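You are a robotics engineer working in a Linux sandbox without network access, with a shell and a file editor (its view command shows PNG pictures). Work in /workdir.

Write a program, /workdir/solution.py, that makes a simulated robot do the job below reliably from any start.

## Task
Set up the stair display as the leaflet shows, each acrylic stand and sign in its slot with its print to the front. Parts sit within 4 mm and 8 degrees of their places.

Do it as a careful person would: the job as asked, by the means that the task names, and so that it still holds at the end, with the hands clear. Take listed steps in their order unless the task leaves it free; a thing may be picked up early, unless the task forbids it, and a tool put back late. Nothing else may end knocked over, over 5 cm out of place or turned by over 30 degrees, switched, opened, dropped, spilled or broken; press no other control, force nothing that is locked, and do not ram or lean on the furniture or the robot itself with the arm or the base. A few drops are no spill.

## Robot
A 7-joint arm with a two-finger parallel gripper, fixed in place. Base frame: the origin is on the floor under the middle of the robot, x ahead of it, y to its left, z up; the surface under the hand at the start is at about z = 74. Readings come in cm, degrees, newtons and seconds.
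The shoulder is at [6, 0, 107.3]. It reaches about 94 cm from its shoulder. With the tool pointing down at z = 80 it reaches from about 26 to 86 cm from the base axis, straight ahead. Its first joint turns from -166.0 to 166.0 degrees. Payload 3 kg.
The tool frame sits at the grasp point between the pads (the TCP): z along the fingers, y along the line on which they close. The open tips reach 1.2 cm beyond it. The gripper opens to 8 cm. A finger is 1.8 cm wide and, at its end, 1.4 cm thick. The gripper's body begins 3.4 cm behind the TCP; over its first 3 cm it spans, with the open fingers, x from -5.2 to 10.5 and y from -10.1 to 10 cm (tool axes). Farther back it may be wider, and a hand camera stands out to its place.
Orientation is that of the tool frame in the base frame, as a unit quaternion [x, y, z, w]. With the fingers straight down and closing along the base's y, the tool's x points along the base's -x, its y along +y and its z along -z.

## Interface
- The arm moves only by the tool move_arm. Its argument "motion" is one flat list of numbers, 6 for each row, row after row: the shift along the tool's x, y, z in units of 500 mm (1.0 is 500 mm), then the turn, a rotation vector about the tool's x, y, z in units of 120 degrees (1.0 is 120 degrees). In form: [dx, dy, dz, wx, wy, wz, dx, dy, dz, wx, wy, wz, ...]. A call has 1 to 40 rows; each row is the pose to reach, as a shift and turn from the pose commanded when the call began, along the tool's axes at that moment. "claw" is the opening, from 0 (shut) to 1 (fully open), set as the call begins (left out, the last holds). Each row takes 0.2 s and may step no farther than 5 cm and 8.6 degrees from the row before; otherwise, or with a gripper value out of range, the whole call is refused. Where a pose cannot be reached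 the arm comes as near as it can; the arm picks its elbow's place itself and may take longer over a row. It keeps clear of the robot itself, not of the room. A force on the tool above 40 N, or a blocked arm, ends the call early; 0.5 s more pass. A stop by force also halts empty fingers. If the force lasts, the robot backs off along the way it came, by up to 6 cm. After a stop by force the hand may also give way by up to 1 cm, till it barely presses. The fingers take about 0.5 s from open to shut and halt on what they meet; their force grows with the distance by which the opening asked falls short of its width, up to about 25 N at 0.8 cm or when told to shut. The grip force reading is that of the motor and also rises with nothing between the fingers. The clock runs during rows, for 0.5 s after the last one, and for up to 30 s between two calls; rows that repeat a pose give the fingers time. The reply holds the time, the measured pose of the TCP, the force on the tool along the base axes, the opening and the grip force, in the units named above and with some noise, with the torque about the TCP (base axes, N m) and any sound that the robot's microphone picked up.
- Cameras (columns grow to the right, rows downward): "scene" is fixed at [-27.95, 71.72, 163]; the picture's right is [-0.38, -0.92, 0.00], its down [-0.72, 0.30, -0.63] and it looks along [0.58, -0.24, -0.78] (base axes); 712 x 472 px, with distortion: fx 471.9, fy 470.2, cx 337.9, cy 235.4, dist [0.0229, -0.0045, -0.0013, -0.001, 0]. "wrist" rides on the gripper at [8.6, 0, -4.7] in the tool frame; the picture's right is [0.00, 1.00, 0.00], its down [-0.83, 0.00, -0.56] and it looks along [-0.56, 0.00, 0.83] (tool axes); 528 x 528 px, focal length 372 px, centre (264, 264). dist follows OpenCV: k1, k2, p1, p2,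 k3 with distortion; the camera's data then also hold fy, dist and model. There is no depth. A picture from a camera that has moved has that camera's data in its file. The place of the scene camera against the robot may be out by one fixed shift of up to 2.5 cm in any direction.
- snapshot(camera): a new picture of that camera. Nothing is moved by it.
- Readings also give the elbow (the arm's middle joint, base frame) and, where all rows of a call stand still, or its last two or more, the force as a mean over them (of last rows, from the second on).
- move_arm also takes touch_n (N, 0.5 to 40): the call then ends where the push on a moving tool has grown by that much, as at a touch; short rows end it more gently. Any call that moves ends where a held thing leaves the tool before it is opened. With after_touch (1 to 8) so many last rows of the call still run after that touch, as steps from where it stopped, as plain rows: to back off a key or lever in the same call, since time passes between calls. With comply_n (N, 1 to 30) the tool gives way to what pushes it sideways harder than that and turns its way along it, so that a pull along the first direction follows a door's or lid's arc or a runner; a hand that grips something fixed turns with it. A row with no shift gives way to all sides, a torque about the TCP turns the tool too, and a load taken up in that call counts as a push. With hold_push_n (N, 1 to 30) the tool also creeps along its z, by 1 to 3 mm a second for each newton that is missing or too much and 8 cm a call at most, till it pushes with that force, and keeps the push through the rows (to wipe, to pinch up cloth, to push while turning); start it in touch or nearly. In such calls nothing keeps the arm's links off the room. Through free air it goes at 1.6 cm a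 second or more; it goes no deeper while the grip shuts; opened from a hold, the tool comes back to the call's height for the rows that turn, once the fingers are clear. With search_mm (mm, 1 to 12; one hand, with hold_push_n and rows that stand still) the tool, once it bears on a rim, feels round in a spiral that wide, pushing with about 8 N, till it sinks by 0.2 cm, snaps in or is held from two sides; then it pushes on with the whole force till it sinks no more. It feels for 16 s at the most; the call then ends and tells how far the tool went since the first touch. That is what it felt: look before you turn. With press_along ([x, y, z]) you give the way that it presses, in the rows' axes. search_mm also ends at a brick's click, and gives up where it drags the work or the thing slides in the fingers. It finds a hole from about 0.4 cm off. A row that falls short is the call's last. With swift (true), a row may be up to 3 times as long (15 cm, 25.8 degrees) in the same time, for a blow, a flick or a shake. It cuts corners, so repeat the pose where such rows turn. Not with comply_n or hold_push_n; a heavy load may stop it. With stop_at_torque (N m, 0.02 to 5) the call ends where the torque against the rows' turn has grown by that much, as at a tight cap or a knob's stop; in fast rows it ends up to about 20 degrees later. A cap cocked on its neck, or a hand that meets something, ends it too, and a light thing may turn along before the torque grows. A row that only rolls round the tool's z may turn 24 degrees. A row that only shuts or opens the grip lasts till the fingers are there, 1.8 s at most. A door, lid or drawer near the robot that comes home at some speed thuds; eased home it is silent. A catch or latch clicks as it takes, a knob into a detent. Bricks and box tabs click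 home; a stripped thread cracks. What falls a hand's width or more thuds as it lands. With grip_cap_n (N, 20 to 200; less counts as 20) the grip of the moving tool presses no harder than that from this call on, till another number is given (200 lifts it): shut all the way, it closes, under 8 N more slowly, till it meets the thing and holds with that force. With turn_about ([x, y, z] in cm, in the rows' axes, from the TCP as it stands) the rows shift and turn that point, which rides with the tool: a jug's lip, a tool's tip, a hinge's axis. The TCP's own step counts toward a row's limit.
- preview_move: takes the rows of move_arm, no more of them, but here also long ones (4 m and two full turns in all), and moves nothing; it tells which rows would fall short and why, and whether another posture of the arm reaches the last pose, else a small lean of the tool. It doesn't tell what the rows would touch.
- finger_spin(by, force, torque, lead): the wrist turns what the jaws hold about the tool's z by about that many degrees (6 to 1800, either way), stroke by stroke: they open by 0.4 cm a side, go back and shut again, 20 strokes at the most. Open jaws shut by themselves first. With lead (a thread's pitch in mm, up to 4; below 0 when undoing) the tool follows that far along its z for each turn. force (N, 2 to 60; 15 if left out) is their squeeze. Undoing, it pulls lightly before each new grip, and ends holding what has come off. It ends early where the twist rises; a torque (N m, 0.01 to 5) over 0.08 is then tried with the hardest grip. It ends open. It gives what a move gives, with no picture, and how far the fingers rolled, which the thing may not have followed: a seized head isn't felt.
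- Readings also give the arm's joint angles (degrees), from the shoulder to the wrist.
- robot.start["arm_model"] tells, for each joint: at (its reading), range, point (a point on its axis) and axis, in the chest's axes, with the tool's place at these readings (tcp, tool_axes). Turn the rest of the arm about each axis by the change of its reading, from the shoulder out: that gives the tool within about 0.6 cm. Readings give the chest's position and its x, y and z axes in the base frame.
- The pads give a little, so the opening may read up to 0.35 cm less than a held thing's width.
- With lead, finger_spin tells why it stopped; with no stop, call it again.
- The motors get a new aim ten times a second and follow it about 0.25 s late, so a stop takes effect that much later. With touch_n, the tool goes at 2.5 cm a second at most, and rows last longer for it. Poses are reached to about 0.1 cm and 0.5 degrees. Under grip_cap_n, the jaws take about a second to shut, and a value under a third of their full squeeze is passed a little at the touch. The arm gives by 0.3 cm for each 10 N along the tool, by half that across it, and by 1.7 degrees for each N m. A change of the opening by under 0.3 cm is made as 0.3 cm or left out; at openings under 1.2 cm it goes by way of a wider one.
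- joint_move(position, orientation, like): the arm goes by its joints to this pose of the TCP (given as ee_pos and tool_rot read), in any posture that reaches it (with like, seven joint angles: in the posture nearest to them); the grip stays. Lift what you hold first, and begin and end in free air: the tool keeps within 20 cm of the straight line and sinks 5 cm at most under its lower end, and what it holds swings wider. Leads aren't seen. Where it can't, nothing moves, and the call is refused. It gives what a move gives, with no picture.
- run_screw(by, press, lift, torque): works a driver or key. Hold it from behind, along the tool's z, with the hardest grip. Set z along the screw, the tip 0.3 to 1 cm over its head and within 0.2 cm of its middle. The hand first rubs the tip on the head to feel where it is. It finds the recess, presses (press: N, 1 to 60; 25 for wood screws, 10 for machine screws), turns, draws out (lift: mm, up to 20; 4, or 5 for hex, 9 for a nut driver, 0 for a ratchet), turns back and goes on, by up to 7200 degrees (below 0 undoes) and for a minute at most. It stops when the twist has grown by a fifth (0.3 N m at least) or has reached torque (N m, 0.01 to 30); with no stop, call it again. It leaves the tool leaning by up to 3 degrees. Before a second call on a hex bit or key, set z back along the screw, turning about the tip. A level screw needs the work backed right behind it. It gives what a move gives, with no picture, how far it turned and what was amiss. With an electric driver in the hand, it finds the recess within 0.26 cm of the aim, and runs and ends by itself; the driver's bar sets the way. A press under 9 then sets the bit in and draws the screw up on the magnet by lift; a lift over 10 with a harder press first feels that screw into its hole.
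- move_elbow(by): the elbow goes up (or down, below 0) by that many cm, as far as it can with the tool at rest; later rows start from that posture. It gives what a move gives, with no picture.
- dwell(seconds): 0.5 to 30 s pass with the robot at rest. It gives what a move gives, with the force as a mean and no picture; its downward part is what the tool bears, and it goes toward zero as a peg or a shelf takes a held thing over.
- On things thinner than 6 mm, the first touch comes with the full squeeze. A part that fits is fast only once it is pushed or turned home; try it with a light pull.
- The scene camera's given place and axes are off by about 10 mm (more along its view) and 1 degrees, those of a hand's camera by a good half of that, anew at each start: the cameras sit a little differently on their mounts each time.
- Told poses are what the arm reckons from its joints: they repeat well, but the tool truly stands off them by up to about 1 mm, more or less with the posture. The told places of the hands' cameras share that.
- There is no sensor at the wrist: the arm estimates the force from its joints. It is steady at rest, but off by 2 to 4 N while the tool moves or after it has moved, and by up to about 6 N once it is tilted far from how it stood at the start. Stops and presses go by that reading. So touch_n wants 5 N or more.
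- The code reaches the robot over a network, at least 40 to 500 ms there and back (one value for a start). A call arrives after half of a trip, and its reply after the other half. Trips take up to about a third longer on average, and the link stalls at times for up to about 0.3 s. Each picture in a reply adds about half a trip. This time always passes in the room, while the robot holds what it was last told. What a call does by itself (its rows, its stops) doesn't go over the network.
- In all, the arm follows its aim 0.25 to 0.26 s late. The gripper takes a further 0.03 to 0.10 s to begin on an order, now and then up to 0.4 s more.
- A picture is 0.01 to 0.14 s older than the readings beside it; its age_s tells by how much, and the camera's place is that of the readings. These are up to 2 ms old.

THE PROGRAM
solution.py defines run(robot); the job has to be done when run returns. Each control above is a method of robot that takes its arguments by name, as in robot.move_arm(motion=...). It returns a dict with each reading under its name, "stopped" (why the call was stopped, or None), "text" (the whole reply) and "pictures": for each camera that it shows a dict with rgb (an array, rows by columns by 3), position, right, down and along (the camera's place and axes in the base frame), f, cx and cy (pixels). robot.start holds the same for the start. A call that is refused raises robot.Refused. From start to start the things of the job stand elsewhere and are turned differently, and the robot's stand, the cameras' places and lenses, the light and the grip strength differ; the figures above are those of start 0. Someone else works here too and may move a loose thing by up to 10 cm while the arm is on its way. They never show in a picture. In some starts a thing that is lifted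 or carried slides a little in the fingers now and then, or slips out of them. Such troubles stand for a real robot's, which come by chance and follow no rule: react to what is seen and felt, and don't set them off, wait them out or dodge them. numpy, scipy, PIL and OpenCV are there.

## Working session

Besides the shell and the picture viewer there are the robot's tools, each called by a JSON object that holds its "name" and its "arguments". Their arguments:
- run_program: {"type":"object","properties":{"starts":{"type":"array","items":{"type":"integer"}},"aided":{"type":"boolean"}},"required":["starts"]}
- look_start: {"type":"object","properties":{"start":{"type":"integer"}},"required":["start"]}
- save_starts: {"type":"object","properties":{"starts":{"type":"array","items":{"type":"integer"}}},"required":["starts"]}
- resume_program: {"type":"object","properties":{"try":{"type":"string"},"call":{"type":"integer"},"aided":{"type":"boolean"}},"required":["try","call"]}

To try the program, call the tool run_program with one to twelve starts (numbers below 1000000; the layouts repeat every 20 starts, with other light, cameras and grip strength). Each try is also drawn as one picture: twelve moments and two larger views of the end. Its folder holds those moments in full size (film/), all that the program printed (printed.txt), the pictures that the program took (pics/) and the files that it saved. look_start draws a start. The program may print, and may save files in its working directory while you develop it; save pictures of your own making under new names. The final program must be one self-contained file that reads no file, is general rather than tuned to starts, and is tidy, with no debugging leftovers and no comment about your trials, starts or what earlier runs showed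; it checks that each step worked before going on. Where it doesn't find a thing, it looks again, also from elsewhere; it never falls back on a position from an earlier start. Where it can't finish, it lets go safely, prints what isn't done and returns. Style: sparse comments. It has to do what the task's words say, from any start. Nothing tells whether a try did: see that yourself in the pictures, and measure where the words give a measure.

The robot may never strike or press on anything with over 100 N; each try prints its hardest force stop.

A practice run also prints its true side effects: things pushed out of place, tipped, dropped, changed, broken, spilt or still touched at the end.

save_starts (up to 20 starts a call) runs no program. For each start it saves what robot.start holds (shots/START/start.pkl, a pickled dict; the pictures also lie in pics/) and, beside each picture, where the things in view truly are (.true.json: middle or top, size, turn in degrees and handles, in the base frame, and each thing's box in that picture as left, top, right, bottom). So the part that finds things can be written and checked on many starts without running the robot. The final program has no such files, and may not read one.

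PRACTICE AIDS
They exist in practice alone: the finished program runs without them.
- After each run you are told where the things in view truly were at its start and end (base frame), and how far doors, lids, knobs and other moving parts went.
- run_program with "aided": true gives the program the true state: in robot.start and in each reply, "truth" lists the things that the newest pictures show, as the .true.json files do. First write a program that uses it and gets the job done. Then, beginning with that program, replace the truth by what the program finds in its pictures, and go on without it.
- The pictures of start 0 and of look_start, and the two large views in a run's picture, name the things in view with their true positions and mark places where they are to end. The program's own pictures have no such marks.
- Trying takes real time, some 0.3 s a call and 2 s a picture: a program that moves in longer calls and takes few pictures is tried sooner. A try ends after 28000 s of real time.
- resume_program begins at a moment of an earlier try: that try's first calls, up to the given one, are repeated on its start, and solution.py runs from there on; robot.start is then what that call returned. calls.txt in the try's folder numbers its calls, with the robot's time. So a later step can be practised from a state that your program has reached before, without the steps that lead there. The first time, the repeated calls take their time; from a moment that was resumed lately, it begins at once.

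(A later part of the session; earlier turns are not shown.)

```bash
cd /workdir && cat dev/src/30_arm.py dev/src/60_hand.py dev/src/70_find.py
```

```text
# ---------------------------------------------------------------- arm

SHOULDER = np.array([6.0, 0.0, 107.3])
DOWN = turn(Y, 180)


def posture(tools):
    """Elbow-up posture for tool poses: shoulder-wrist distance, joints 6 and 7, wrist and elbow."""
    x, y, z = tools[:, :3, 0], tools[:, :3, 1], tools[:, :3, 2]
    flange = tools[:, :3, 3] - 20.7 * z - SHOULDER
    forearm = unit(flange * (1, 1, 0))
    side = np.cross(Z, forearm)
    for _ in range(4):
        out = unit(forearm - z * (forearm * z).sum(1, keepdims=True))
        out *= np.where((np.cross(out, z) * side).sum(1, keepdims=True) < -.8, -1, 1)
        wrist = flange - 8.8 * out
        span = np.linalg.norm(wrist, axis=1)
        level = unit(wrist * (1, 1, 0))
        rise = np.arcsin(wrist[:, 2] / span)
        bend = np.arccos(np.clip((span ** 2 + 39.28 ** 2 - 32.66 ** 2) / (2 * 39.28 * span), -1, 1))
        pitch = (rise - bend - .212)[:, None]
        forearm = level * np.cos(pitch) + Z * np.sin(pitch)
    q6 = np.degrees(np.arctan2((forearm * out).sum(1), (forearm * z).sum(1)))
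    q7 = (np.degrees(np.arctan2((out * y).sum(1), -(out * x).sum(1))) + 225) % 360 - 225
    return span, q6, q7, wrist + SHOULDER, forearm


def strain(tools):
    """How awkward tool poses are for the arm; inf where they are out of reach."""
    span, q6, q7 = posture(tools)[:3]
    spare = np.minimum(q7 + 209, 119 - q7)
    cost = (np.clip(span - 67, 0, None) / 4) ** 2 + (np.clip(25 - spare, 0, None) / 20) ** 2
    cost += (np.clip(30 - q6, 0, None) / 25) ** 2
    return np.where((span < 71.4) & (span > 27) & (spare > 4) & (q6 > 3) & (q6 < 165), cost, np.inf)


def to_polar(T, q7=None):
    """Bearing, radius, height, lean (two angles) and twist of a tool pose."""
    d = T[:3, 3] - SHOULDER
    bearing = np.arctan2(d[1], d[0])
    R = rot(-bearing * Z) @ T[:3, :3] @ DOWN[:3, :3]
    lean = unit(np.cross(Z, R[:, 2])) * np.arccos(np.clip(R[2, 2], -1, 1))
    R = rot(-lean) @ R
    near = -np.radians(posture(T[None])[2][0] if q7 is None else q7)
    twist = (np.arctan2(R[1, 0], R[0, 0]) - near + np.pi) % (2 * np.pi) - np.pi + near
    return np.array([bearing, np.hypot(d[0], d[1]), T[2, 3], lean[0], lean[1], twist])


def from_polar(c):
    R = rot(c[0] * Z)
    return pose(R @ (c[1], 0, 0) + (SHOULDER[0], SHOULDER[1], c[2]),
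                R @ rot((c[3], c[4], 0)) @ rot(c[5] * Z) @ DOWN[:3, :3])


def swing(A, B, q7=None):
    """Closely spaced poses from A to B, round the robot and within the range of its last joint."""
    a, b = to_polar(A, q7), to_polar(B)
    d = abs(b - a)
    n = int(max(d[0] * max(a[1], b[1]) + d[1], d[2], 20 * np.linalg.norm(d[3:]))) + 2
    return [from_polar(a + (b - a) * t) for t in np.linspace(0, 1, n)]


def paced(path, step, sink, angle=7.0):
    """Rows along a path, at most step (sink when going down) and angle apart, easing in and out."""
    cost = [0.0]
    for A, B in zip(path, path[1:]):
        d, w = apart(A, B)
        cost.append(cost[-1] + max(d / step, (A[2, 3] - B[2, 3]) / sink, w / angle, 1e-6))
    n = int(np.ceil(cost[-1] + 1))
    pace = np.ones(n)
    pace[[0, -1]] = .5
    at = np.interp(np.cumsum(pace) / pace.sum() * cost[-1], cost, range(len(path)))
    return [blend(path[i], path[i + 1], t - i) for t in at for i in [min(int(t), len(path) - 2)]]


class Arm:
    def __init__(self, robot):
        self.robot = robot
        self.read(robot.start)
        self.aim = self.tool.copy()

    def read(self, reply):
        self.tool = pose(reply["ee_pos"], Rotation.from_quat(reply["tool_rot"]).as_matrix())
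        self.gap = reply["finger_gap"]
        self.force = np.array(reply["contact_force"], float)
        self.joints = np.array(reply["joint angles"], float)
        self.stopped = reply.get("stopped")

    def rows(self, poses):
        rows, last = [], np.zeros(3)
        for D in inv(self.aim) @ np.array(poses):
            short = np.degrees(rotvec(D))
            last = min((short, short - 360 * unit(short)), key=lambda r: np.linalg.norm(r - last))
            rows += [*D[:3, 3] / 50, *last / 120]
        return [float(v) for v in rows]

    def run(self, poses, gap=None, **options):
        """Goes through the poses; True if the last one was reached."""
        if gap is not None:
            options["claw"] = float(np.clip(gap / 8, 0, 1))
        for i in range(0, len(poses), 40):
            chunk = poses[i:i + 40]
            self.read(self.robot.move_arm(motion=self.rows(chunk), **options))
            d, w = apart(chunk[-1], self.tool)
            if self.stopped or d > .8 or w > 3:
                self.aim = self.tool.copy()
                return False
            # The commanded pose is never told; the readings scatter round it.
            self.aim = blend(chunk[-1], self.tool, .3 if d < .2 and w < .8 else .9)
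        return True

    def grip(self, gap):
        self.run([self.aim] * 3, gap)
        return self.gap

    def can_follow(self, poses):
        picks = np.unique(np.linspace(0, len(poses) - 1, 30).round().astype(int))
        try:
            reply = self.robot.preview_move(motion=self.rows([poses[i] for i in picks]))
        except self.robot.Refused:
            return True
        return "fall short" not in reply["text"]


# ---------------------------------------------------------------- moving about and looking

class Trouble(Exception):
    """A step did not work; what is known of the things has been brought up to date."""


class Dropped(Trouble):
    pass


class Relief:
    """Heights of the known things, widened by a margin."""

    def __init__(self, points):
        self.height = np.full((300, 300), TABLE)
        np.maximum.at(self.height, self.cells(points), points[:, 2])
        self.height = maximum_filter(self.height, 5)

    @staticmethod
    def cells(points):
        return tuple(np.moveaxis(np.clip(points[..., :2] + 150, 0, 299).astype(int), -1, 0))

    def lift(self, tools, points):
        """How far each pose has to rise for the hand, with these points on it, to pass over everything."""
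        tools = np.array(tools)
        ring = np.array([(0, 0, -7), (5, 0, -4), (-5, 0, -4), (0, 5, -4), (0, -5, -4)])
        points = np.concatenate([points @ tools[:, :3, :3].transpose(0, 2, 1) + tools[:, None, :3, 3],
                                 (forearm_balls(tools)[:, :, None] + ring).reshape(len(tools), -1, 3)], 1)
        return np.maximum((self.height[self.cells(points)] + 1.8 - points[..., 2]).max(1), 0)


class Hand:
    """The arm with its camera, moving among the known things."""

    def __init__(self, robot, world):
        self.robot, self.world, self.arm = robot, world, Arm(robot)
        self.camera = inv(self.arm.tool) @ View(robot.start["pictures"]["wrist"]).told
        self.mount, self.balance = np.eye(4), np.ones(3)
        self.held, self.hold, self.grip = None, None, None

    def snap(self):
        view = View(self.robot.snapshot(camera="wrist")["pictures"]["wrist"], self.mount, self.balance)
        view.tool = view.told @ inv(self.camera)
        view.hand = [Body("finger", FINGER, ("black",), view.tool @ turn(Z, a) @ shift(0, self.arm.gap / 2, 0))
                     for a in (0, 180)]
        if self.held:
            self.held.T = view.tool @ inv(self.hold)
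        return view

    def bulk(self, gap):
        points = hand_points(gap)
        return np.vstack([points, apply(inv(self.hold), self.held.shape.points[::7])]) if self.held else points

    def relief(self):
        return Relief(self.world.points(self.held))

    def above(self, T, gap):
        return shift(0, 0, self.relief().lift([T], self.bulk(gap))[0]) @ T

    def route(self, A, B, gap, q7=None):
        """Straight up, over whatever is in the way, and straight down."""
        path = swing(A, B, q7)
        z = np.array([T[2, 3] for T in path])
        high = z + self.relief().lift(path, self.bulk(gap))
        high = (high - .4 * abs(np.arange(len(z)) - np.arange(len(z))[:, None])).max(1)
        high = np.minimum(np.maximum.accumulate(high), np.maximum.accumulate(high[::-1])[::-1])
        return [shift(0, 0, h - T[2, 3]) @ T for T, h in zip(path, high)]

    def run(self, poses, gap=None, **options):
        reached = self.arm.run(poses, gap, **options)
        if self.held:
            self.held.T = self.arm.tool @ inv(self.hold)
            if self.arm.gap < self.grip.width - .3 - .1 * self.grip.width or "left the tool" in (self.arm.stopped or ""):
                raise Dropped(f"the {self.held.name} slipped out of the fingers")
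        return reached

    def line(self, T, step=2.0, **options):
        return self.run(paced([self.arm.aim, T], step, step), **options)

    def travel(self, T, gap=None):
        start = self.arm.aim
        path = self.route(start, T, max(self.arm.gap, gap or 0), self.arm.joints[6])
        legs = [([start, path[0]], 2.5), (path, 3.2 if self.held else 4.5), ([path[-1], T], 1.4)]
        rows = [row for leg, step in legs if max(apart(leg[0], leg[-1])) > .05 for row in paced(leg, step, 1.6)]
        if not self.run(rows + [T], gap):
            blocked = self.arm.stopped
            self.line(shift(0, 0, 3) @ self.arm.aim)
            raise Trouble(f"the arm did not get there ({blocked})")

    def look(self, target, distance, elevation, bearing=None, unlike=()):
        """A view of a point, from near the bearing if one is given, and from none like those in unlike."""
        bearings, tips = np.meshgrid(np.arange(0, 360, 15) + (bearing or 0), (0, -10, -20, -30, 10))
        bearings, tips = bearings.ravel(), tips.ravel()
        cameras = [pose(target) @ turn(Z, b - 90) @ turn(X, -90 - elevation - tip) @ turn(Z, 180) @ shift(0, 0, -distance)
                   for b, tip in zip(bearings, tips)]
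        tools = np.array(cameras) @ inv(self.camera @ self.mount)
        lift = self.relief().lift(tools, self.bulk(8))
        tools[:, 2, 3] += lift
        cost = strain(tools) + (lift / 3) ** 2 + (tips / 8) ** 2 + [apart(T, self.arm.aim)[1] / 200 for T in tools]
        if bearing is not None:
            cost += (wrap(bearings - bearing) / 12) ** 2
        for view in unlike:
            cost += (np.clip(85 - abs(wrap(bearings - view.bearing)), 0, None) / 25) ** 2
        for i in np.argsort(cost)[:min(4, np.isfinite(cost).sum())]:
            try:
                self.travel(tools[i], None if self.held else 8)
            except Dropped:
                raise
            except Trouble:
                continue
            view = self.snap()
            view.bearing = bearings[i]
            return view
        raise Trouble("no place to look from")


# ---------------------------------------------------------------- finding things

STILL = (.07, .07, .03, .05, .05, .2)
NUDGED = (.4, .4, .04, .05, .05, 1.2)
SHIFTED = (1.5, 1.5, .04, .05, .05, 4)


def polar(bearing, radius):
    return np.array([SHOULDER[0], SHOULDER[1], TABLE]) + rot(np.radians(bearing) * Z) @ (radius, 0, 0)


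def bearing_of(point):
    return np.degrees(np.arctan2(point[1] - SHOULDER[1], point[0] - SHOULDER[0]))


def upright_frame(body):
    """A frame at a body's middle with z up and x along the body."""
    return level(pose(body.middle, body.T[:3, :3]), body.middle[2])


class Finder:
    def __init__(self, hand, world):
        self.hand, self.world = hand, world

    def refit(self, body, views, *sigmas, least=.45):
        """Fits a body with all that rides on it, and takes the result if it is good. False if it is not there."""
        group = self.world.group(body)
        found = least_move(group, views, self.world.known(*group), upright_frame(body), sigmas or (STILL, NUDGED))
        hidden = found.count < 15
        if found.quality >= least and not hidden:
            self.world.move(body, found.move)
        return found.quality >= least or hidden

    def detect(self, body, guesses, views, sigma=(.8, .8, .25, .3, .3, 2.5), least=.42):
        """Puts a body, with what rides on it, at the guess that fits the pictures best."""
        was = body.T
        riders = [(b, inv(was) @ b.T) for b in self.world.group(body)] if was is not None else [(body, np.eye(4))]
        others = self.world.known(*[b for b, _ in riders])
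        best, most = None, least - .12
        for T in guesses:
            centre = apply(T, body.shape.middle)[None]
            near = sorted(views, key=lambda v: np.linalg.norm(v.project(centre) - (264, 220)))[:2]
            found = fit([b.at(T @ local) for b, local in riders], near[:1 + (body.shape is LEAFLET)], others,
                        upright_frame(body.at(T)), sigma)
            if found.quality > most and found.first > least and found.count > 40:
                best, most = found.move @ T, found.quality
        if best is not None:
            for b, local in riders:
                b.T = best @ local
        return best is not None

    def guesses(self, body, views, centre, reach):
        low, high = centre[:2] - reach, centre[:2] + reach
        if body.shape is LEAFLET:
            chart = Chart(views, TABLE + 1, low, high)
            white, other = chart.of("white"), chart.without("white")
            found = chart.match([(white, (41, 2, 0, 1.3)), (other, (41, 1.5, 0, -1)), (chart.of("table"), (44, 3, 0, -2)),
                                 (other, (49, 2, 0, 1), (44, 2, 0, 1))], 4, 5, 360)
            return [T @ turn(X, 60) for T in found]
        chart = Chart(views, TABLE + np.ptp(body.shape.corners[:, 2]), low, high)
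        free = chart.free_of([b for b in self.world.known(body) if b.host is None])
        if body.shape is SHELF:
            return chart.blocks(SHELF, free * chart.of(*body.paints), chart.without(*body.paints), 3)
        inside = free * np.minimum(chart.of("wood") + .8 * chart.without("wood", "table"), 1)
        found = chart.blocks(body.shape, inside, chart.of("table", "pink") + .3 * chart.without("wood", "table", "pink"), 4)
        return [T @ turn(Z, a) for T in found for a in (0, 180)]

    def table_bearing(self):
        scene = View(self.hand.robot.start["pictures"]["scene"])
        points = np.array([polar(b, r) for b in range(-130, 131, 3) for r in range(45, 90, 3)])
        pixels = scene.project(points)
        colours = scene.colours(pixels[None])[0] * gain_for(table_colours([scene]), "table")
        weight = (likeness(colours, ("table", "teal")) > .5) * scene.within(pixels)
        return bearing_of(weight @ points / weight.sum()) if weight.any() else 0.0

    def survey(self):
        hand, world = self.hand, self.world
        middle = self.table_bearing()
        hand.line(shift(0, 0, max(0, 112 - hand.arm.aim[2, 3])) @ hand.arm.aim, 4)
        views, missing = [], [world.base, world.leaflet, world.tray, *world.shelves, world.rack]
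        for bearings, radius in (((-39, -13, 13, 39), 69), ((64, -64), 64), ((-52, -26, 0, 26, 52), 78), ((90, -90), 60)):
            views += [hand.look(polar(middle + b, radius), 54, 68, middle + b) for b in bearings]
            missing = self.spot(missing, views)
            if not missing:
                break
        else:
            raise Trouble("could not find the " + ", ".join(b.name for b in missing))
        near = []
        for distance, elevation in ((34, 62), (26, 78), (30, 60), (24, 70)):
            near.append(hand.look(world.base.T[:3, 3], distance, elevation, unlike=near))
        for doubt in (1, .25):
            hand.mount, world.base.T = calibrate(world.base, views + near, hand.mount, doubt)
        for body in (world.leaflet, world.tray, world.rack, *world.shelves):
            self.refit(body, views + near, (.6, .6, .3, .3, .3, 1.5), least=.3)
            if body is not world.leaflet:
                world.move(body, level(body.T, TABLE + np.ptp(body.shape.corners[:, 2])) @ inv(body.T))
        chart = Chart(views, TABLE, (-95, -95), (100, 95))
        ground = np.maximum(cv2.blur(chart.of("table"), (5, 5)), maximum_filter(1 - chart.free_of(world.known()), 9))
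        inner = cv2.erode(ground, cv2.getStructuringElement(cv2.MORPH_ELLIPSE, (29, 29)))
        world.bare = chart.low + 2 * np.argwhere(inner[::4, ::4] > .4)
        self.identify()
        self.orient_panels()

    def spot(self, missing, views):
        """Looks for things in the survey's pictures; gives back those not found."""
        world = self.world

        def detect(body):
            return self.detect(body, self.guesses(body, views, polar(0, 0), 104), views)

        if world.base in missing:
            self.balance(views, table_colours(views), "table")
            if not self.detect(world.base, self.guesses(world.base, views, polar(0, 0), 104), views, (1, 1, .6, 1, 1, 2.5)):
                return missing
            top = np.mgrid[-8:8:.5, -6:6:.5, :1].reshape(3, -1).T
            self.balance(views, np.vstack([face_colours(world.base, v, [], top) for v in views]), "wood")
            for doubt in (1, .4):
                self.hand.mount, world.base.T = calibrate(world.base, views, self.hand.mount, doubt)
        left = []
        for body in missing:
            if body is world.tray:
                body.T = np.eye(4)
                world.plate.sit(next(s for s in world.seats(world.plate) if s.slot == "tray"))
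                for k, part in enumerate(world.stands):
                    part.sit(next(s for s in world.seats(part) if s.slot == ("tray", k)))
            if body is world.rack:
                body.T = np.eye(4)
                for side, part in zip((-1, 1), world.panels):
                    part.sit(next(s for s in world.seats(part) if s.slot == ("rack", side)))
            if body is not world.base and not detect(body):
                for b in world.group(body):
                    b.T = None
                left.append(body)
        return left

    def balance(self, views, colours, paint):
        gain = gain_for(colours, paint)
        self.hand.balance = self.hand.balance * gain
        for v in views:
            v.rgb = v.rgb * gain

    def identify(self):
        """Tells the stands in the tray apart by their prints."""
        world = self.world
        seats = [p.seat for p in world.stands]
        points = np.mgrid[-.9:1:.2, 2.4:4.3:.2, .25:.26].reshape(3, -1).T
        score = np.zeros((9, 9))
        for distance, elevation, side in ((30, 52, 0), (28, 48, 25), (28, 48, -25)):
            view = self.hand.look(apply(world.tray.T, np.array([0, -3, 2])), distance, elevation,
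                                  heading(world.tray.T) + 90 + side)
            self.refit(world.tray, [view], NUDGED, least=.3)
            for k, there in enumerate(world.stands):
                colours = face_colours(there, view, [], points)
                score[:, k] += [likeness(colours, p.paints[1:]).sum() / len(points) for p in world.stands]
            parts, places = linear_sum_assignment(-score)
            if score[parts, places].min() > .2:
                break
        for part, k in zip(world.stands, places):
            part.sit(seats[k])

    def orient_panels(self):
        world = self.world
        views = [self.hand.look(apply(world.rack.T, 3 * Z), 32, 62, bearing_of(world.rack.middle))]
        for part in world.panels:
            ways = [s for s in world.seats(part) if s.slot == part.seat.slot]
            part.sit(max(ways, key=lambda s: fit([part.at(s.T)], views, world.known(part), s.T, np.full(6, .3)).quality))
        self.refit(world.rack, views, NUDGED, least=.3)

    def locate(self, body, view):
        """Brings the pose of a body, and of what it stands in, up to date. True if it has hardly moved."""
        root, was = body.root, body.T
        seen = self.refit(root, [view], least=root.least_fit) or self.refit(root, [view], SHIFTED, least=.72)
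        if not seen:
            self.relocate(root)
        steady = apart(was, body.T)[0] < .4 and apart(was, body.T)[1] < 2
        if steady and not seen:
            root.least_fit *= .8
        return steady and seen

    def relocate(self, body):
        """Finds a body again that is no longer where it was."""
        views = []
        for distance in (42, 46, 36):
            views.append(self.hand.look(body.middle, distance, 75, unlike=views))
            if body in self.world.parts and body.shape is not SHELF:
                break
            guesses = [body.T] + self.guesses(body, views, body.middle, 40)
            if distance == 36:
                guesses += [shift(x, y, 0) @ body.T for x in range(-10, 11, 4) for y in range(-10, 11, 4)]
            if self.detect(body, guesses, views, (1.2, 1.2, .1, .1, .1, 4), .55):
                return
        if body not in self.world.parts:
            raise Trouble(f"the {body.name} is not where it was")
        self.search(body, body.middle, views)

    def search(self, part, centre, views=()):
        """Finds a part that has fallen, however it lies."""
        hand, world = self.hand, self.world
        part.T = part.seat = part.host = None
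        part.doubts = 0.0
        views, target = list(views), np.array([centre[0], centre[1], TABLE + 3])
        reach = 14 + part.shape.radius / 2
        for attempt in range(3):
            size = 24 + part.shape.radius
            for distance, elevation in ((size + 8 * attempt, 72), (size + 8 * attempt, 55), (size, 55 - 8 * attempt)):
                views.append(hand.look(target, distance, elevation, unlike=views[-2:]))
            for body in world.known(world.leaflet):
                if body.host is None:
                    self.refit(body, views[-3:])
            T, quality = self.pose_from(part, views[-5:], target, reach + 9 * attempt)
            if T is None:
                continue
            target = apply(T, part.shape.middle)
            close = []
            for elevation in (70, 50):
                close.append(hand.look(target, 15 + part.shape.radius, elevation, unlike=close))
            views += close
            T, quality = self.pose_from(part, views[-5:], target, 4, [T])
            if T is not None and quality > .42:
                part.T = T
                self.settle(part)
                return
        raise Trouble(f"the {part.name} is not to be seen")

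    def pose_from(self, part, views, centre, reach, guesses=()):
        others = self.world.known(part)
        evidence = [Evidence(v, part.paints, others) for v in views]
        places = seeds(evidence, centre, reach)
        levels = np.array([TABLE] + [b.corners[:, 2].max() for b in others if b.shape in (BASE, TRAY, SHELF)])
        found = [T for T, _ in silhouette_search(part.shape, evidence, places, levels)] if places else []
        found += [s.T for s in self.world.seats(part) if any(np.linalg.norm(part.at(s.T).middle - p) < 3 for p in places)]
        best, most = None, .25
        middle = part.shape.middle
        for T in [*guesses, *found]:
            for flip in (0, 180):
                guess = part.at(T @ shift(*middle) @ turn(Y, flip) @ shift(*-middle))
                result = fit([guess], views, others, upright_frame(guess), np.r_[.3, .3, .3, np.ones(3) * 20 / part.shape.radius])
                guess.T = result.move @ guess.T
                quality = result.quality * min(1, result.count / 60)
                if part.shape not in (PANEL, SHELF):
                    front, back = (printed_share(guess, views, others, side) for side in (1, -1))
                    quality -= .2 * (front is not None and front < .1) + .2 * (back is not None and back > .1)
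                if quality > most:
                    best, most = guess.T, quality
        return best, most

    def settle(self, part):
        """Takes a part as seated, or as lying flat, where it is that near to it."""
        world = self.world
        if part.shape is SHELF and part.T[2, 2] < 0:
            part.T = part.T @ shift(0, 0, -1) @ turn(X, 180)
        for seat in world.seats(part):
            if np.linalg.norm(part.corners - part.at(seat.T).corners, axis=1).max() < .4:
                part.sit(seat)
                return
        if abs(part.T[2, 2]) > np.cos(np.radians(15 / part.shape.radius)):
            centre = part.middle
            for host in [None] + [b for b in world.known(part) if b.shape in (BASE, TRAY, RACK, SHELF)]:
                z = (host.corners[:, 2].max() if host else TABLE) + np.ptp(part.shape.corners[:, 2]) / 2
                if abs(z - centre[2]) < .2 and (not host or host.shape.distance(apply(inv(host.T), centre[None] - .7 * Z)) < .1):
                    flat = level(part.T, z) @ turn(X, 180 * (part.T[2, 2] < 0))
                    part.T = pose((centre[0], centre[1], z), flat[:3, :3]) @ shift(*-part.shape.middle)
```

```bash
cd /workdir && cat dev/src/20_vision.py
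```

```text
# ---------------------------------------------------------------- vision

# Colours as log(red / green), log(blue / green), their spread, and the least brightness.
PAINTS = {
    "wood": (.20, -.29, .09, 45), "table": (-.19, .17, .12, 25), "teal": (-.23, -.08, .08, 60),
    "pink": (.16, .01, .08, 65), "white": (.01, -.06, .09, 85), "navy": (-.05, .50, .20, 10),
    "black": (.0, -.05, .20, 5), "bear": (.40, -.43, .08, 35), "star": (1.25, -.19, .3, 50),
    "cat": (.56, -1.08, .22, 60), "fish": (.33, .44, .14, 45), "frog": (-.43, -.58, .16, 40),
    "cloud": (-.45, .30, .09, 50), "bird": (.20, -1.17, .22, 60), "rabbit": (.50, .08, .12, 60),
    "price": (.05, -.08, .12, 60), "glaring teal": (-.11, -.08, .06, 225),
}

OUTLINE, CREASE, RIM = range(3)
Fit = namedtuple("Fit", "move quality count first matches")


class View:
    """One picture with the camera's pose and the hand as it stood."""

    def __init__(self, picture, mount=np.eye(4), balance=np.ones(3)):
        self.told = pose(picture["position"], np.array([picture[k] for k in ("right", "down", "along")]).T)
        self.told[:3, :3] = Rotation.from_matrix(self.told[:3, :3]).as_matrix()
        self.camera = self.told @ mount
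        self.rgb = picture["rgb"].astype(np.float32) * np.float32(balance)
        self.f, self.centre = picture["f"], np.array([picture["cx"], picture["cy"]]) - .5
        self.tool, self.hand = None, []

    @property
    def eye(self):
        return self.camera[:3, 3]

    def local(self, points):
        return (points - self.eye) @ self.camera[:3, :3]

    def project(self, points):
        c = self.local(points)
        return self.f * c[..., :2] / np.maximum(c[..., 2:], .1) + self.centre

    def rays(self, pixels):
        return np.c_[(pixels - self.centre) / self.f, np.ones(len(pixels))] @ self.camera[:3, :3].T

    def within(self, pixels, margin=0):
        return ((pixels >= margin) & (pixels <= np.array(self.rgb.shape[1::-1]) - 1 - margin)).all(-1)

    def colours(self, pixels):
        pixels = np.float32(pixels)
        return cv2.remap(self.rgb, pixels[..., 0], pixels[..., 1], cv2.INTER_LINEAR, borderMode=cv2.BORDER_REPLICATE)

    def depth(self, body, rays):
        """How far along the view each ray meets a body."""
        way = body.middle - self.eye
        near = np.linalg.norm(np.cross(unit(rays), way), axis=1) < body.shape.radius
        found = np.full(len(rays), np.inf)
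        if near.any():
            found[near] = body.shape.entry(apply(inv(body.T), self.eye), rays[near] @ body.T[:3, :3])
        return found


def likeness(rgb, paints):
    """From 0 to 1, how well colours match any of the paints."""
    log = np.log(rgb + 6)
    u, v, light = log[..., 0] - log[..., 1], log[..., 2] - log[..., 1], rgb.max(-1)
    return np.max([np.clip(3 * light / least - 2, 0, 1) / (1 + (((u - a) ** 2 + (v - b) ** 2) / (1.5 * s) ** 2) ** 2)
                   for a, b, s, least in (PAINTS[p] for p in paints)], axis=0)


def gain_for(colours, paint):
    """The white balance that makes these colours look like a paint."""
    log = np.log(np.median(colours, axis=0) + 6)
    return np.float32(np.exp(np.array([PAINTS[paint][0], 0, PAINTS[paint][1]]) - log + log[1]))


def table_colours(views):
    """The bluest pixels of some pictures."""
    colours = np.vstack([v.rgb[::4, ::4].reshape(-1, 3) for v in views])
    blue = (colours[:, 2] + 6) / (colours[:, 0] + 6)
    return colours[blue >= np.percentile(blue, 90)]


def model_edges(body, eye):
    """The edges of a body that stand out for an eye: their points, directions, outer sides and kinds."""
    eye = apply(inv(body.T), eye)
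    edges, rims = body.shape.edges, body.shape.rims
    facing = ((eye - edges[:, :1]) * edges[:, 2:]).sum(2) > 0
    outline = (facing[:, 0] != facing[:, 1]) & (apply(body.T, edges[:, 0])[:, 2] > TABLE + .25)
    up = edges[:, 2:] @ body.T[2, :3]
    crease = facing.all(1) & (up.max(1) > .8) & ((edges[:, 2] * edges[:, 3]).sum(1) < .3) & (body.shape is not TIPS)
    if abs(body.T[2, 2]) > .9 and body.shape is not TIPS:
        # Of what lies flat, the upper edges are sharper than the lower ones.
        outline &= up.min(1) > -.5
    rims = rims[unit(eye - rims[:, 0])[:, 2] > .35]
    outward = np.vstack([edges[outline, 2] + edges[outline, 3],
                         ((edges[:, 2] - edges[:, 3]) * np.sign(up[:, 1:] - up[:, :1]))[crease], rims[:, 3]])
    kinds = np.repeat([OUTLINE, CREASE, RIM], [outline.sum(), crease.sum(), len(rims)])
    edges = np.concatenate([edges[outline], edges[crease], rims])
    return apply(body.T, edges[:, 0]), edges[:, 1] @ body.T[:3, :3].T, outward @ body.T[:3, :3].T, kinds


def visible_edges(view, body, others):
    """Points on a body's edges that a view shows, with their outward normals in the picture and their kinds."""
    points, along, outward, kinds = model_edges(body, view.eye)
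    pixels, depth = view.project(points), view.local(points)[:, 2]
    way = view.project(points + .01 * along) - pixels
    normals = unit(way[:, ::-1] * (1, -1))
    normals *= np.sign(((view.project(points + .01 * outward) - pixels) * normals).sum(1, keepdims=True))
    keep = view.within(pixels, 5) & (depth > 3) & (np.linalg.norm(way, axis=1) * depth > .003 * view.f)
    points, pixels, normals, depth, kinds = (a[keep] for a in (points, pixels, normals, depth, kinds))
    outer, inner = view.rays(pixels + 3 * normals), view.rays(pixels - 3 * normals)
    keep = view.depth(body, outer) > np.where(kinds == OUTLINE, 1e3, depth - 1.5)
    for other in (*others, *view.hand):
        out, in_ = view.depth(other, np.vstack([outer, inner])).reshape(2, -1)
        keep &= np.minimum(out, in_ + .3) > depth - .05
        if other.paints[0] == body.paints[0]:
            keep &= (kinds != OUTLINE) | np.isinf(out)
    return points[keep], normals[keep], kinds[keep]


def edge_scores(view, paints, points, normals, kinds, reach):
    """Along each normal, in half pixels: how much each place looks like the body's edge, and its exact offset."""
    offsets = np.arange(-reach - 3, reach + 3.1, .5)
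    pixels = view.project(points)[:, None] + offsets[:, None] * normals[:, None]
    across = normals[:, None, ::-1] * (1, -1)
    rgb = sum(view.colours(pixels + k * across) for k in (-1, 0, 1)) / 3
    change = np.linalg.norm(gaussian_filter1d(rgb, 1.2, axis=1, order=1), axis=2)
    like, light = likeness(rgb, paints), rgb.sum(2)
    before, here, after = change[:, 5:-7], change[:, 6:-6], change[:, 7:-5]
    inside, outside = np.maximum(like[:, 2:-10], like[:, :-12]), np.minimum(like[:, 10:-2], like[:, 12:])
    darker = np.clip(6 * (1 - light[:, 9:-3] / (light[:, 3:-9] + 1)), 0, 1)
    faint = 1.2 + light[:, 6:-6] / 200
    score = (here > before) * (here >= after) * here ** 2 / (here ** 2 + faint ** 2) * (.15 + .85 * inside)
    score *= np.choose(kinds[:, None], [1 - .65 * outside, .6 + .4 * darker, darker]) * view.within(pixels[:, 6:-6], 1)
    exact = offsets[6:-6] + .25 * (after - before) / np.maximum(2 * here - before - after, 1e-6)
    return score, exact


def rates(view, points, normals, frame):
    """Pixels that each edge moves along its normal for small shifts and turns in a frame."""
    c = view.local(points)
    pull = (np.c_[normals, -(normals * c[:, :2]).sum(1) / c[:, 2]] * view.f / c[:, 2:]) @ view.camera[:3, :3].T
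    return np.c_[pull @ frame[:3, :3], np.cross(points - frame[:3, 3], pull) @ frame[:3, :3]]


def best_step(score, J, sigma, now):
    """Random search for the step that lays most edges on edges of the picture."""
    random = np.random.default_rng(0)
    pick = random.permutation(len(J))[:300]
    score, J, rows = score[pick], J[pick], np.arange(len(pick))
    best, width = np.zeros((1, 6)), 1.0
    spread = 2 * np.sqrt(((J * sigma) ** 2).sum(1).mean())
    for count in (1500, 600, 500, 400):
        blur = max(1.5, spread * width / 5)
        table = gaussian_filter1d(maximum_filter1d(score, 2 * int(blur) + 1, axis=1), blur / 1.5, axis=1)
        table = np.pad(table, ((0, 0), (1, 1)))
        steps = best[random.integers(len(best), size=count)] + random.normal(size=(count, 6)) * sigma * width
        steps = np.vstack([best, steps])
        index = np.clip((2 * steps @ J.T + table.shape[1] / 2).astype(int), 0, table.shape[1] - 1)
        value = table[rows, index].mean(1) - .004 * (((steps + now) / sigma) ** 2).sum(1)
        best, width = steps[np.argsort(-value)[:8]], width * .4
    return best[0]


def fit(bodies, views, others, frame, sigma):
    """The rigid move, likely within sigma (cm, degrees, in a frame), that lays bodies on their pictures."""
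    sigma = np.maximum(np.r_[sigma[:3], np.radians(sigma[3:])], 1e-4)
    now, move = np.zeros(6), np.eye(4)
    for stage in ("search", "search", "settle", "settle"):
        moved = [b.at(move @ b.T) for b in bodies]
        centre = move @ frame
        found = [(v, b, *visible_edges(v, b, [*others, *(m for m in moved if m is not b)]))
                 for v in views for b in moved]
        found = [f for f in found if len(f[2])]
        if sum(len(f[2]) for f in found) < 6:
            return Fit(np.eye(4), 0.0, 0, 0.0, [])
        J = np.vstack([rates(v, p, n, centre) for v, _, p, n, _ in found])
        width = sigma * (.4 if now.any() else 1)
        reach = int(np.clip(2.5 * np.sqrt(((J * width) ** 2).sum(1).max()), 4, 60)) if stage == "search" else 4
        score, exact = map(np.vstack, zip(*[edge_scores(v, b.paints, p, n, r, reach) for v, b, p, n, r in found]))
        # Edges of a rare direction count for more, those of the rounded stands for less.
        share = np.concatenate([(n @ n.T > .9).sum(1) ** -.5 * (.2 if b.name in STANDS else 1) for _, b, _, n, _ in found])
        share /= share.mean()
        step = best_step(score * share[:, None], J, width, now * width / sigma) if stage == "search" else np.zeros(6)
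        # Each picture may also be shifted a little, and its blur may make things look fatter.
        J = np.c_[J, np.vstack([np.kron([v is u for u in views], np.c_[n, np.ones(len(n))]) for v, _, _, n, _ in found])]
        prior = np.r_[sigma, (.8, .8, .4) * len(views)] ** -2
        rows, step, before = np.arange(len(J)), np.pad(step, (0, 3 * len(views))), np.pad(now, (0, 3 * len(views)))
        for tolerance in (1.5, 1.0, .7):
            fitness = score / (1 + ((exact - (J @ step)[:, None]) / tolerance) ** 2) ** 2
            column = fitness.argmax(1)
            weight, offset = share * fitness[rows, column], exact[rows, column]
            offset = np.where(weight > 0, offset, 0)
            A = J.T * weight * min(1.5, 150 * len(views) / len(J))
            step = np.linalg.solve(A @ J + np.diag(prior), A @ offset - before * prior)
        now = now + step[:6]
        move = frame @ pose(now[:3], rot(now[3:])) @ inv(frame)
    quality = score[rows, column] * np.exp(-((offset - J @ step) / 1.3) ** 2)
    cuts = np.cumsum([len(f[2]) for f in found])[:-1]
    matches = [(v, p, n, (v.project(p) * n).sum(1) + o, q, centre)
               for (v, _, p, n, _), o, q in zip(found, np.split(offset, cuts), np.split(quality, cuts))]
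    first = np.concatenate([np.full(len(f[2]), f[1] is moved[0]) for f in found])
    return Fit(move, (share * quality).mean(), len(J), quality[first].sum() / max(first.sum(), 20), matches)


def least_move(bodies, views, others, frame, sigmas, margin=.07):
    """The fit within the narrowest of the sigmas, unless a wider one is clearly better."""
    best = fit(bodies, views, others, frame, sigmas[0])
    for sigma in sigmas[1:]:
        if best.quality < .88:
            found = fit(bodies, views, others, frame, sigma)
            best = found if found.quality > best.quality + margin else best
    return best


def calibrate(base, views, mount, doubt):
    """The camera's true place on its mount and the base's pose, from views of the base and the fingertips."""
    of_base, of_tips = [], []
    for v in views:
        v.camera = v.told @ mount
        found = fit([base], [v], [], base.T, doubt * np.array([.8, .8, .8, 1, 1, 1.5]))
        of_base += found.matches if found.quality > .45 else []
        bare = copy.copy(v)
        bare.hand = []
        tips = Body("tips", TIPS, ("black", "white"), v.tool)
        found = fit([tips], [bare], [], v.tool, doubt * np.array([.4, .4, .4, .7, .7, .7]))
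        of_tips += [(v, *m[1:]) for m in found.matches if found.quality > .55]
    start = level(base.T, TABLE + 2.2)

    def residuals(x):
        T = start @ pose(x[6:9], rot(x[9] * Z))
        out = [x[:3] / .7, x[3:6] / .012, x[6:] / (5, 5, .08, 1)]
        for v in views:
            v.camera = v.told @ pose(x[:3], rot(x[3:6]))
        for matches, weight in ((of_base, .2), (of_tips, .3)):
            for v, points, normals, offsets, quality, frame in matches:
                points = apply((T if matches is of_base else v.tool) @ inv(frame), points)
                out.append(((v.project(points) * normals).sum(1) - offsets) * quality * weight)
        return np.concatenate(out)

    x = np.r_[mount[:3, 3], rotvec(mount), np.zeros(4)]
    for scale in (1, .2):
        x = least_squares(residuals, x, loss="soft_l1", f_scale=scale, x_scale="jac").x
    residuals(x)
    return pose(x[:3], rot(x[3:6])), start @ pose(x[6:9], rot(x[9] * Z))


def face_colours(body, view, others, points):
    """Colours at those points of a body that a view shows."""
    points = apply(body.T, points)
    pixels, depth = view.project(points), view.local(points)[:, 2]
    rays = view.rays(pixels)
    seen = view.within(pixels, 2) & (depth > 2)
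    for other in (*others, *view.hand):
        seen &= view.depth(other, rays) > depth - .1
    return view.colours(pixels[None])[0][seen]


def printed_share(body, views, others, side):
    """The share of one face that is not of the part's own colour; None if that face is not seen."""
    low, high = body.shape.low, body.shape.high
    x, y = np.meshgrid(np.linspace(.55 * low[0], .55 * high[0], 14), np.linspace(1.5, .8 * high[1], 12))
    points = np.c_[x.ravel(), y.ravel(), np.full(x.size, side * high[2])]
    colours = [face_colours(body, v, others, points) for v in views
               if side * unit(v.eye - body.middle) @ body.T[:3, 2] > .3]
    if sum(map(len, colours)) < 40:
        return None
    return np.mean(likeness(np.vstack(colours), body.paints[:1]) < .2)


class Evidence:
    """Where a view shows a lost part's colours that no known thing accounts for."""

    def __init__(self, view, paints, others):
        self.view = view
        size = view.rgb.shape[0] // 3
        rays = view.rays(np.mgrid[:size, :size].reshape(2, -1).T[:, ::-1] * 3 + 1.0)
        self.depth, alike = np.full(len(rays), 999.0), np.zeros(len(rays), bool)
        for body in (*others, *view.hand):
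            depth = view.depth(body, rays)
            alike = np.where(depth < self.depth, body in view.hand or body.paints[0] == paints[0], alike)
            self.depth = np.minimum(self.depth, depth)
        self.depth = self.depth.reshape(size, size)
        like = likeness(cv2.resize(view.rgb, (size, size), interpolation=cv2.INTER_AREA), paints)
        self.value = np.where(maximum_filter(alike.reshape(size, size), 3), np.minimum(like - .45, 0), like - .45)

    def at(self, points, value=None):
        c = self.view.local(points)
        pixels = self.view.f * c[..., :2] / np.maximum(c[..., 2:], .1) + self.view.centre
        u, v = np.moveaxis(np.clip(pixels / 3, 0, len(self.depth) - 1).astype(int), -1, 0)
        seen = self.view.within(pixels) & (c[..., 2] < self.depth[v, u] + .6)
        return (self.value if value is None else value)[v, u] * seen


def seeds(evidence, centre, reach):
    """Places in space where the views agree that something unaccounted for is."""
    grid = np.mgrid[-reach:reach:.6, -reach:reach:.6, .3:15:.6].reshape(3, -1).T + (*centre[:2], TABLE)
    votes = np.array([e.at(grid, cv2.GaussianBlur(np.maximum(e.value, 0), (0, 0), 3)) for e in evidence])
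    votes = np.sqrt(votes).sum(0) - .5 * np.sqrt(votes).max(0)
    found = []
    while len(found) < 3 and votes.max() > .25:
        found.append(grid[votes.argmax()])
        votes[np.linalg.norm(grid - found[-1], axis=1) < 5] = 0
    return found


def silhouette_search(shape, evidence, places, levels):
    """Poses in which a shape covers most evidence, by a random search from flat and from leaning poses."""
    random = np.random.default_rng(1)
    points, normals = shape.skin[:, 0] - shape.middle, shape.skin[:, 1]

    def value(p, R):
        world, facing = points @ R.transpose(0, 2, 1) + p[:, None], normals @ R.transpose(0, 2, 1)
        total = sum((e.at(world) * np.maximum(facing @ unit(e.view.eye - p)[..., None], 0)[..., 0]).mean(1)
                    for e in evidence)
        return total - .1 * np.maximum(TABLE - .1 - world[..., 2].min(1), 0)

    n = 4000
    R = Rotation.random(n, random).as_matrix()
    R[::2] = Rotation.from_euler("yz", np.c_[np.pi * random.integers(2, size=n), 7 * random.random(n)][::2]).as_matrix()
    p = np.array(places)[random.integers(len(places), size=n)]
    p -= np.einsum("nij,nj->ni", R, .6 * points[random.integers(len(points), size=n)])
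    p[::2, 2] = levels[abs(p[::2, 2:] + random.normal(size=(n // 2, 1)) - levels).argmin(1)] + np.ptp(shape.corners[:, 2]) / 2
    best = value(p, R)
    for keep, width in [(120, 1), (120, .8), (60, .7), (60, .5), (40, .5), (40, .35), (30, .3), (30, .2), (30, .15), (30, .1)]:
        order = np.argsort(-best)[:keep]
        p, R, best = p[order], R[order], best[order]
        spin = random.normal(size=(keep * 25, 3)) * width * (1.2 / shape.radius + .1)
        step = random.normal(size=(keep * 25, 3)) * width * .8
        spin[::2, :2] = step[::2, 2] = 0
        q, Q = np.repeat(p, 25, 0) + step, Rotation.from_rotvec(spin).as_matrix() @ np.repeat(R, 25, 0)
        tried = value(q, Q).reshape(keep, 25)
        pick, better = tried.argmax(1) + 25 * np.arange(keep), tried.max(1) > best
        p[better], R[better], best[better] = q[pick][better], Q[pick][better], tried.max(1)[better]
    found = []
    for i in np.argsort(-best):
        T = pose(p[i], R[i])
        if best[i] > max(.03, .6 * best.max()) and all(d > 1 or w > 15 for d, w in (apart(T, F) for F, _ in found)):
            found.append((T, best[i]))
    return [(T @ shift(*-shape.middle), score) for T, score in found[:8]]


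class Chart:
    """The pictures laid flat on a level plane, two cells to the centimetre."""

    def __init__(self, views, z, low, high):
        self.low, self.z = np.asarray(low, float), z
        grid = np.stack(np.meshgrid(*[np.arange(a, b, .5) for a, b in zip(low, high)], [z], indexing="ij"), -1)[:, :, 0]
        self.layers = []
        for view in views:
            pixels = view.project(grid)
            seen = view.within(pixels, 2) & (view.local(grid)[..., 2] > 5)
            rays = view.rays(pixels[seen])
            seen[seen] = np.all([np.isinf(view.depth(b, rays)) for b in view.hand] + [np.ones(len(rays))], axis=0)
            self.layers.append((view.colours(pixels), seen))
        self.count = sum(seen for _, seen in self.layers)

    def of(self, *paints):
        total = sum(likeness(rgb, paints) * seen for rgb, seen in self.layers)
        return np.float32(total / np.maximum(self.count, 1))

    def without(self, *paints):
        return np.float32(self.count > 0) - self.of(*paints)

    def free_of(self, bodies):
        free = np.ones(self.count.shape, np.float32)
        for body in bodies:
            outline = cv2.convexHull(np.int32(2 * (body.corners[:, :2] - self.low))[:, ::-1].copy())
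            cv2.fillConvexPoly(free, outline, 0)
        return free

    def match(self, tests, count, spacing, turns=180):
        """Best poses for a pattern: each test is a map with boxes, and holes in them, where it should be high."""
        u = np.stack(np.mgrid[-26:26.1:.5, -26:26.1:.5], -1)
        best, angle = np.zeros((2, *self.count.shape))
        for a in range(0, turns, 4):
            v = u @ rot(np.radians(a) * Z)[:2, :2]
            value = 1.0
            for image, *boxes in tests:
                inside = [(abs(v - (x, y)) <= (w / 2, h / 2)).all(-1) for w, h, x, y in boxes]
                kernel = np.float32(inside[0] & ~inside[-1] if len(inside) > 1 else inside[0])
                value = value * cv2.filter2D(image, -1, kernel / kernel.sum(), borderType=cv2.BORDER_CONSTANT)
            angle[value > best] = a
            best = np.maximum(best, value)
        peaks = np.argwhere((best == maximum_filter(best, int(4 * spacing) + 1)) & (best > .25))
        peaks = sorted(map(tuple, peaks), key=lambda c: -best[c])[:count]
        return [shift(*(self.low + .5 * np.array(c)), self.z) @ turn(Z, angle[c]) for c in peaks]

    def blocks(self, shape, inside, outside, count):
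        w, d = (shape.high - shape.low)[:2]
        return self.match([(inside, (w, d, 0, 0)), (outside, (w + 2.6, d + 2.6, 0, 0), (w + .6, d + .6, 0, 0))],
                          count, min(3, d / 3))
```

```bash
cd /workdir && cat dev/debug.py dev/drop.py dev/ed.py dev/t32.py dev/t8.py dev/sum.sh dev/lg.sh; ls runs | tail -30
```

```text
# ---- development only
import pickle as _pk, time as _tm, traceback as _tb, builtins as _bi
_log = open("log.txt", "w", buffering=1); _shots = []; _state = {"clock": 0, "calls": 0, "truth": None}
def _p(*a): _bi.print(f"[{_state['calls']} {_state['clock']:.0f}s p{len(_shots)}]", *a, file=_log)
def print(*a): _p("PRINT", *a); _bi.print(*a)
def _f(T): return f"{T[:3,3].round(2)} {np.degrees(rotvec(T)).round(1)}"
def _wrap(cls, name, post=None, pre=None):
    old = getattr(cls, name)
    def new(self, *a, **k):
        if pre: pre(self, *a, **k)
        r = old(self, *a, **k)
        if post: post(self, r, *a, **k)
        return r
    setattr(cls, name, new)
class _Robot:
    def __init__(s, r): s.r = r; s.start = r.start; s.Refused = r.Refused
    def __getattr__(s, n):
        def call(**k):
            o = getattr(s.r, n)(**k); _state["calls"] += 1; _state["clock"] = o.get("clock", _state["clock"])
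            if n == "snapshot": _state["truth"] = o.get("truth"); _state["pic"] = o["pictures"]
            if n == "preview_move" and "fall short" in o["text"]: _p("preview", o["text"][:260])
            if o.get("stopped") or "heard" in o.get("text", ""): _p("  stop:", (o.get("stopped") or "")[:60], [l for l in o["text"].split("\n") if "heard" in l], o.get("ee_pos"), o.get("contact_force"), o.get("finger_gap"))
            return o
        return call
def _snap(self, v):
    w = self.world
    _shots.append(dict(pic=_state["pic"]["wrist"], mount=self.mount, balance=self.balance, tool=v.tool, gap=self.arm.gap, truth=_state["truth"], call=_state["calls"],
        poses=[b.T for b in w.bodies], held=w.bodies.index(self.held) if self.held else None,
        seats=[(p.seat.slot, p.seat.proper, p.seat.local) if p.seat else None for p in w.parts]))
    if not _state["truth"] is None and self.held:
        t = min([t for t in _state["truth"] if self.held.name.split()[-1] in t["name"]] or [None], key=lambda t: t and np.linalg.norm(t["centre"] - self.held.middle))
        if t: _p("  held truth-est", (t["centre"] - self.held.middle).round(2), "tilt", t["tilt"])
_wrap(Hand, "snap", _snap)
_fit = least_move
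def least_move(bodies, views, others, frame, *a):
    r = _fit(bodies, views, others, frame, *a)
    if _state.get("quiet", 0) == 0: _p(f"  fit {bodies[0].name}+{len(bodies)-1} v{len(views)} q{r.quality:.2f}/{r.first:.2f} n{r.count}", _f(inv(frame) @ r.move @ frame))
    return r
def _quiet(cls, name):
    old = getattr(cls, name)
    def new(*a, **k):
        _state["quiet"] = _state.get("quiet", 0) + 1
        try: return old(*a, **k)
        finally: _state["quiet"] -= 1
    setattr(cls, name, new)
for _n in ("survey", "detect", "pose_from"): _quiet(Finder, _n)
_wrap(Finder, "survey", lambda s, r: _p("survey mount", _f(s.hand.mount), "base", _f(s.world.base.T), "bare", len(s.world.bare), [p.seat.slot[1] for p in s.world.stands]))
_wrap(Finder, "detect", lambda s, r, b, *a, **k: _p("detect", b.name, r and _f(b.T)))
_wrap(Finder, "pose_from", lambda s, r, b, *a, **k: _p("pose_from", b.name, r[0] is not None and _f(r[0] @ shift(*b.shape.middle)), round(r[1], 2)))
def _step(s, st):
    g = GRIPS[st.part.shape][st.grip]; A, B = st.part.T @ st.take @ g.tool, st.seat.T @ st.release @ g.tool
    _p(f"STEP {st.part.name} c{st.cost:.1f} w{g.width:.1f} tcp{g.tool[:3,3].round(1)} tilt{np.degrees(np.arccos(min(1,-A[2,2]))):.0f}/{np.degrees(np.arccos(min(1,-B[2,2]))):.0f} -> {st.seat.slot} {st.seat.proper} rel{st.release[1,3]:.1f}/{np.degrees(rotvec(st.release)[0]):.0f}")
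_wrap(Job, "pick", lambda s, r, st: _p("  picked gap", s.arm.gap, "q", s.arm.joints.round()), _step)
_wrap(Job, "insert", lambda s, r, goal, beyond: _p("  insert", r < .3, "left", round(r, 2), "of", "-", "off", (inv(goal) @ s.arm.tool)[:2, 3].round(2), s.arm.force))
_wrap(Job, "fault", lambda s, r, p, v: r and _p("  fault", p.name, r))
_wrap(Job, "press", None, lambda s, p: _p("PRESS", p.name))
_wrap(Job, "inspect", None, lambda s: _p("INSPECT"))
_wrap(Finder, "search", lambda s, r, p, *a: _p("found", p.name, _f(p.T @ shift(*p.shape.middle)), p.seat and p.seat.slot, [t for t in _state["truth"] or [] if p.name.split()[-1] in t["name"] and np.linalg.norm(t["centre"] - p.middle) < 8]), lambda s, p, c, *a: _p("SEARCH", p.name, np.round(c, 1)))
_run = run
def run(robot):
    t = _tm.time()
    try: _run(_Robot(robot))
    except Exception: _p(_tb.format_exc()); _bi.print(_tb.format_exc()[-600:])
    for s in _shots: s["pic"] = dict(s["pic"], rgb=cv2.imencode(".png", s["pic"]["rgb"])[1])
    _pk.dump(_shots, open("shots.pkl", "wb")); _p("real", round(_tm.time() - t), "cpu", round(_tm.process_time()))

# ---- development only: let go of parts on purpose, to practise the recovery
_rng = np.random.default_rng(int(_tm.time())); _let = set()
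_travel = Hand.travel
def _drop_travel(self, T, gap=None):
    if self.held and id(self.held) not in _let:
        _let.add(id(self.held))
        if _rng.random() < {"name plate": 1, "side panel": .35, "shelf": .3}.get(self.held.name, .33):
            start = self.arm.aim
            path = self.route(start, T, self.arm.gap, self.arm.joints[6])
            rows = [r for leg, step in [([start, path[0]], 2.5), (path, 3.2)] if max(apart(leg[0], leg[-1])) > .05 for r in paced(leg, step, 1.6)]
            k = 1 + int(_rng.random() ** 1.5 * .8 * (len(rows) - 2))
            self.run(rows[:k]); _p("PRINT LETGO", self.held.name, self.held.middle.round(), f"{k}/{len(rows)}")
            self.arm.run(rows[k:k + 4], min(8, self.grip.width + 1.5)); self.arm.grip(0)
            self.held.T = self.arm.tool @ inv(self.hold)
            raise Dropped("let go")
    return _travel(self, T, gap)
Hand.travel = _drop_travel
def sub(p,a,b):
    p='/workdir/dev/'+p; s=open(p).read(); assert s.count(a)==1,(p,a,s.count(a)); open(p,'w').write(s.replace(a,b))
def between(p,a,b,new):
    p='/workdir/dev/'+p; s=open(p).read(); assert s.count(a)==1,(p,a,s.count(a)); i=s.index(a); j=s.index(b,i) if b else len(s); open(p,'w').write(s[:i]+new+s[j:])
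# plans for parts as found in the logs: python3 dev/t32.py run:pic:name ...
exec(open('/workdir/dev/shot.py').read())
def stuck(a):
    run,i,name=a.split(':'); S=shots(run); k=[j for j,s in enumerate(S) if s['poses'][0] is not None][0]
    V=[restore(dict(s,mount=S[-1]['mount'],balance=S[-1]['balance']))[0] for s in S[:k]]; w0=restore(S[k+6])[1]
    chart=Chart(V,TABLE,(-95,-95),(100,95))
    ground = np.maximum(cv2.blur(chart.of("table"), (5, 5)), maximum_filter(1 - chart.free_of(w0.known()), 9))
    inner = cv2.erode(ground, cv2.getStructuringElement(cv2.MORPH_ELLIPSE, (29, 29)))
    w=restore(S[min(int(i),len(S)-1)])[1]; w.bare = chart.low + 2 * np.argwhere(inner[::4, ::4] > .4)
    part=[p for p in w.parts if name in p.name and not p.seat and p.T is not None][0]
    return w,part
if sys.argv[0].endswith('t32.py'):
  print([len(g) for g in GRIPS.values()])
  for a in sys.argv[1:]:
    w,part=stuck(a); t=time.time(); print(a,part.middle.round(1),'spots',np.array(w.spots(part)).tolist())
    for st in itertools.islice(w.rescues(part),2):
        g=GRIPS[part.shape][st.grip]; print('  ',show(st),'back',w.run_up(part,g.tool,g.width),'lean',np.degrees(np.arccos(abs(st.seat.T[2,2]))).round(),st.seat.T[:2,3].round())
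    t1=time.time()
    for T,m in itertools.islice(w.drags(part),1): print('   drag',T[:3,3].round(1),'tilt',np.degrees(np.arccos(-T[2,2])).round(),m.round(1))
    print('   time',round(t1-t,1),round(time.time()-t1,1))
exec(open('/workdir/dev/tv.py').read())
print({k:len(v) for k,v in zip(list(STANDS)+['panel','shelf','plate'],GRIPS.values())})
order=sys.argv[1].split(',')
for n in map(int,sys.argv[2:]):
    w=truth_world(n); t0=time.time(); out=[]
    w.bare=np.array([w.base.T[:2,3]*k for k in (.6,.7)])
    for nm in ['side panel']*2+['shelf']*3+order+['name plate']:
        parts=[p for p in w.parts if p.name==nm and p.T is not None and not (p.seat and p.seat.proper)]
        if not parts: out.append('none'); continue
        def goals(p):
            g=[s for s in w.seats(p) if s.proper]
            return [s for s in g if s.slot==g[0].slot] if nm=='shelf' else g
        for k in range(4):
            if not goals(parts[0]): break
            st=sorted([s for p in parts for s in w.steps(p,goals(p))[:1]],key=lambda s:s.cost)
            if not st: st=sorted([s for p in parts for s in w.detours(p,goals(p))[:1]],key=lambda s:s.cost)
            if not st: out.append(nm+' FAIL'); parts[0].sit(goals(parts[0])[0]); break
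            st=st[0]; out.append(show(st) if len(sys.argv)<4 else f"{st.cost:.1f}{'' if st.seat.proper else '*'}"); st.part.sit(st.seat)
            if st.seat.proper: break
    print(n,round(time.time()-t0,1),*out,sep='\n' if len(sys.argv)<4 else ' ')
#!/bin/bash
# sum.sh batch : one line per try with all that was not smooth
for d in /workdir/runs/$1_*; do echo "== $(basename $d) $(tail -1 $d/log.txt)"; cat $d/log.txt | awk '/STEP/{s=$5" "$6} /insert False/{n++} /insert True/{if(n)printf "%s: %d misses; ", s, n; n=0} /PRESS|SEARCH|PRINT|Traceback|fault|detect/{ if (($4!="PRINT"||$5!="The")&&!($3=="p4]"&&$6!="False")) {gsub(/\[[^]]*\]$/,""); printf "%s %s %s %s %s %s %s; ", $3,$4,$5,$6,$7,$8,$9}}' | sed 's/  */ /g' | cut -c1-${2:-700}; echo; done
#!/bin/bash
# lg.sh run [grep-v pattern]
cat /workdir/runs/$1*/log.txt | cut -c1-190 | sed 's/stopped in row/row/; s/the force on the tool changed by as much a\?/touch/; s/  */ /g; s/\[ /[/g; s/ \]/]/g' | grep -v -E "${2:-^$}"
013_start44
013_start48
013_start49
013_start51
013_start54
013_start58
017_start41
017_start49
017_start54
017_start548
017_start588
017_start603
017_start604
017_start619
018_start62
018_start65
018_start66
018_start67
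018_start70
018_start71
018_start72
018_start73
018_start75
018_start76
018_start77
018_start78
019_start80
019_start81
019_start85
019_start89
```

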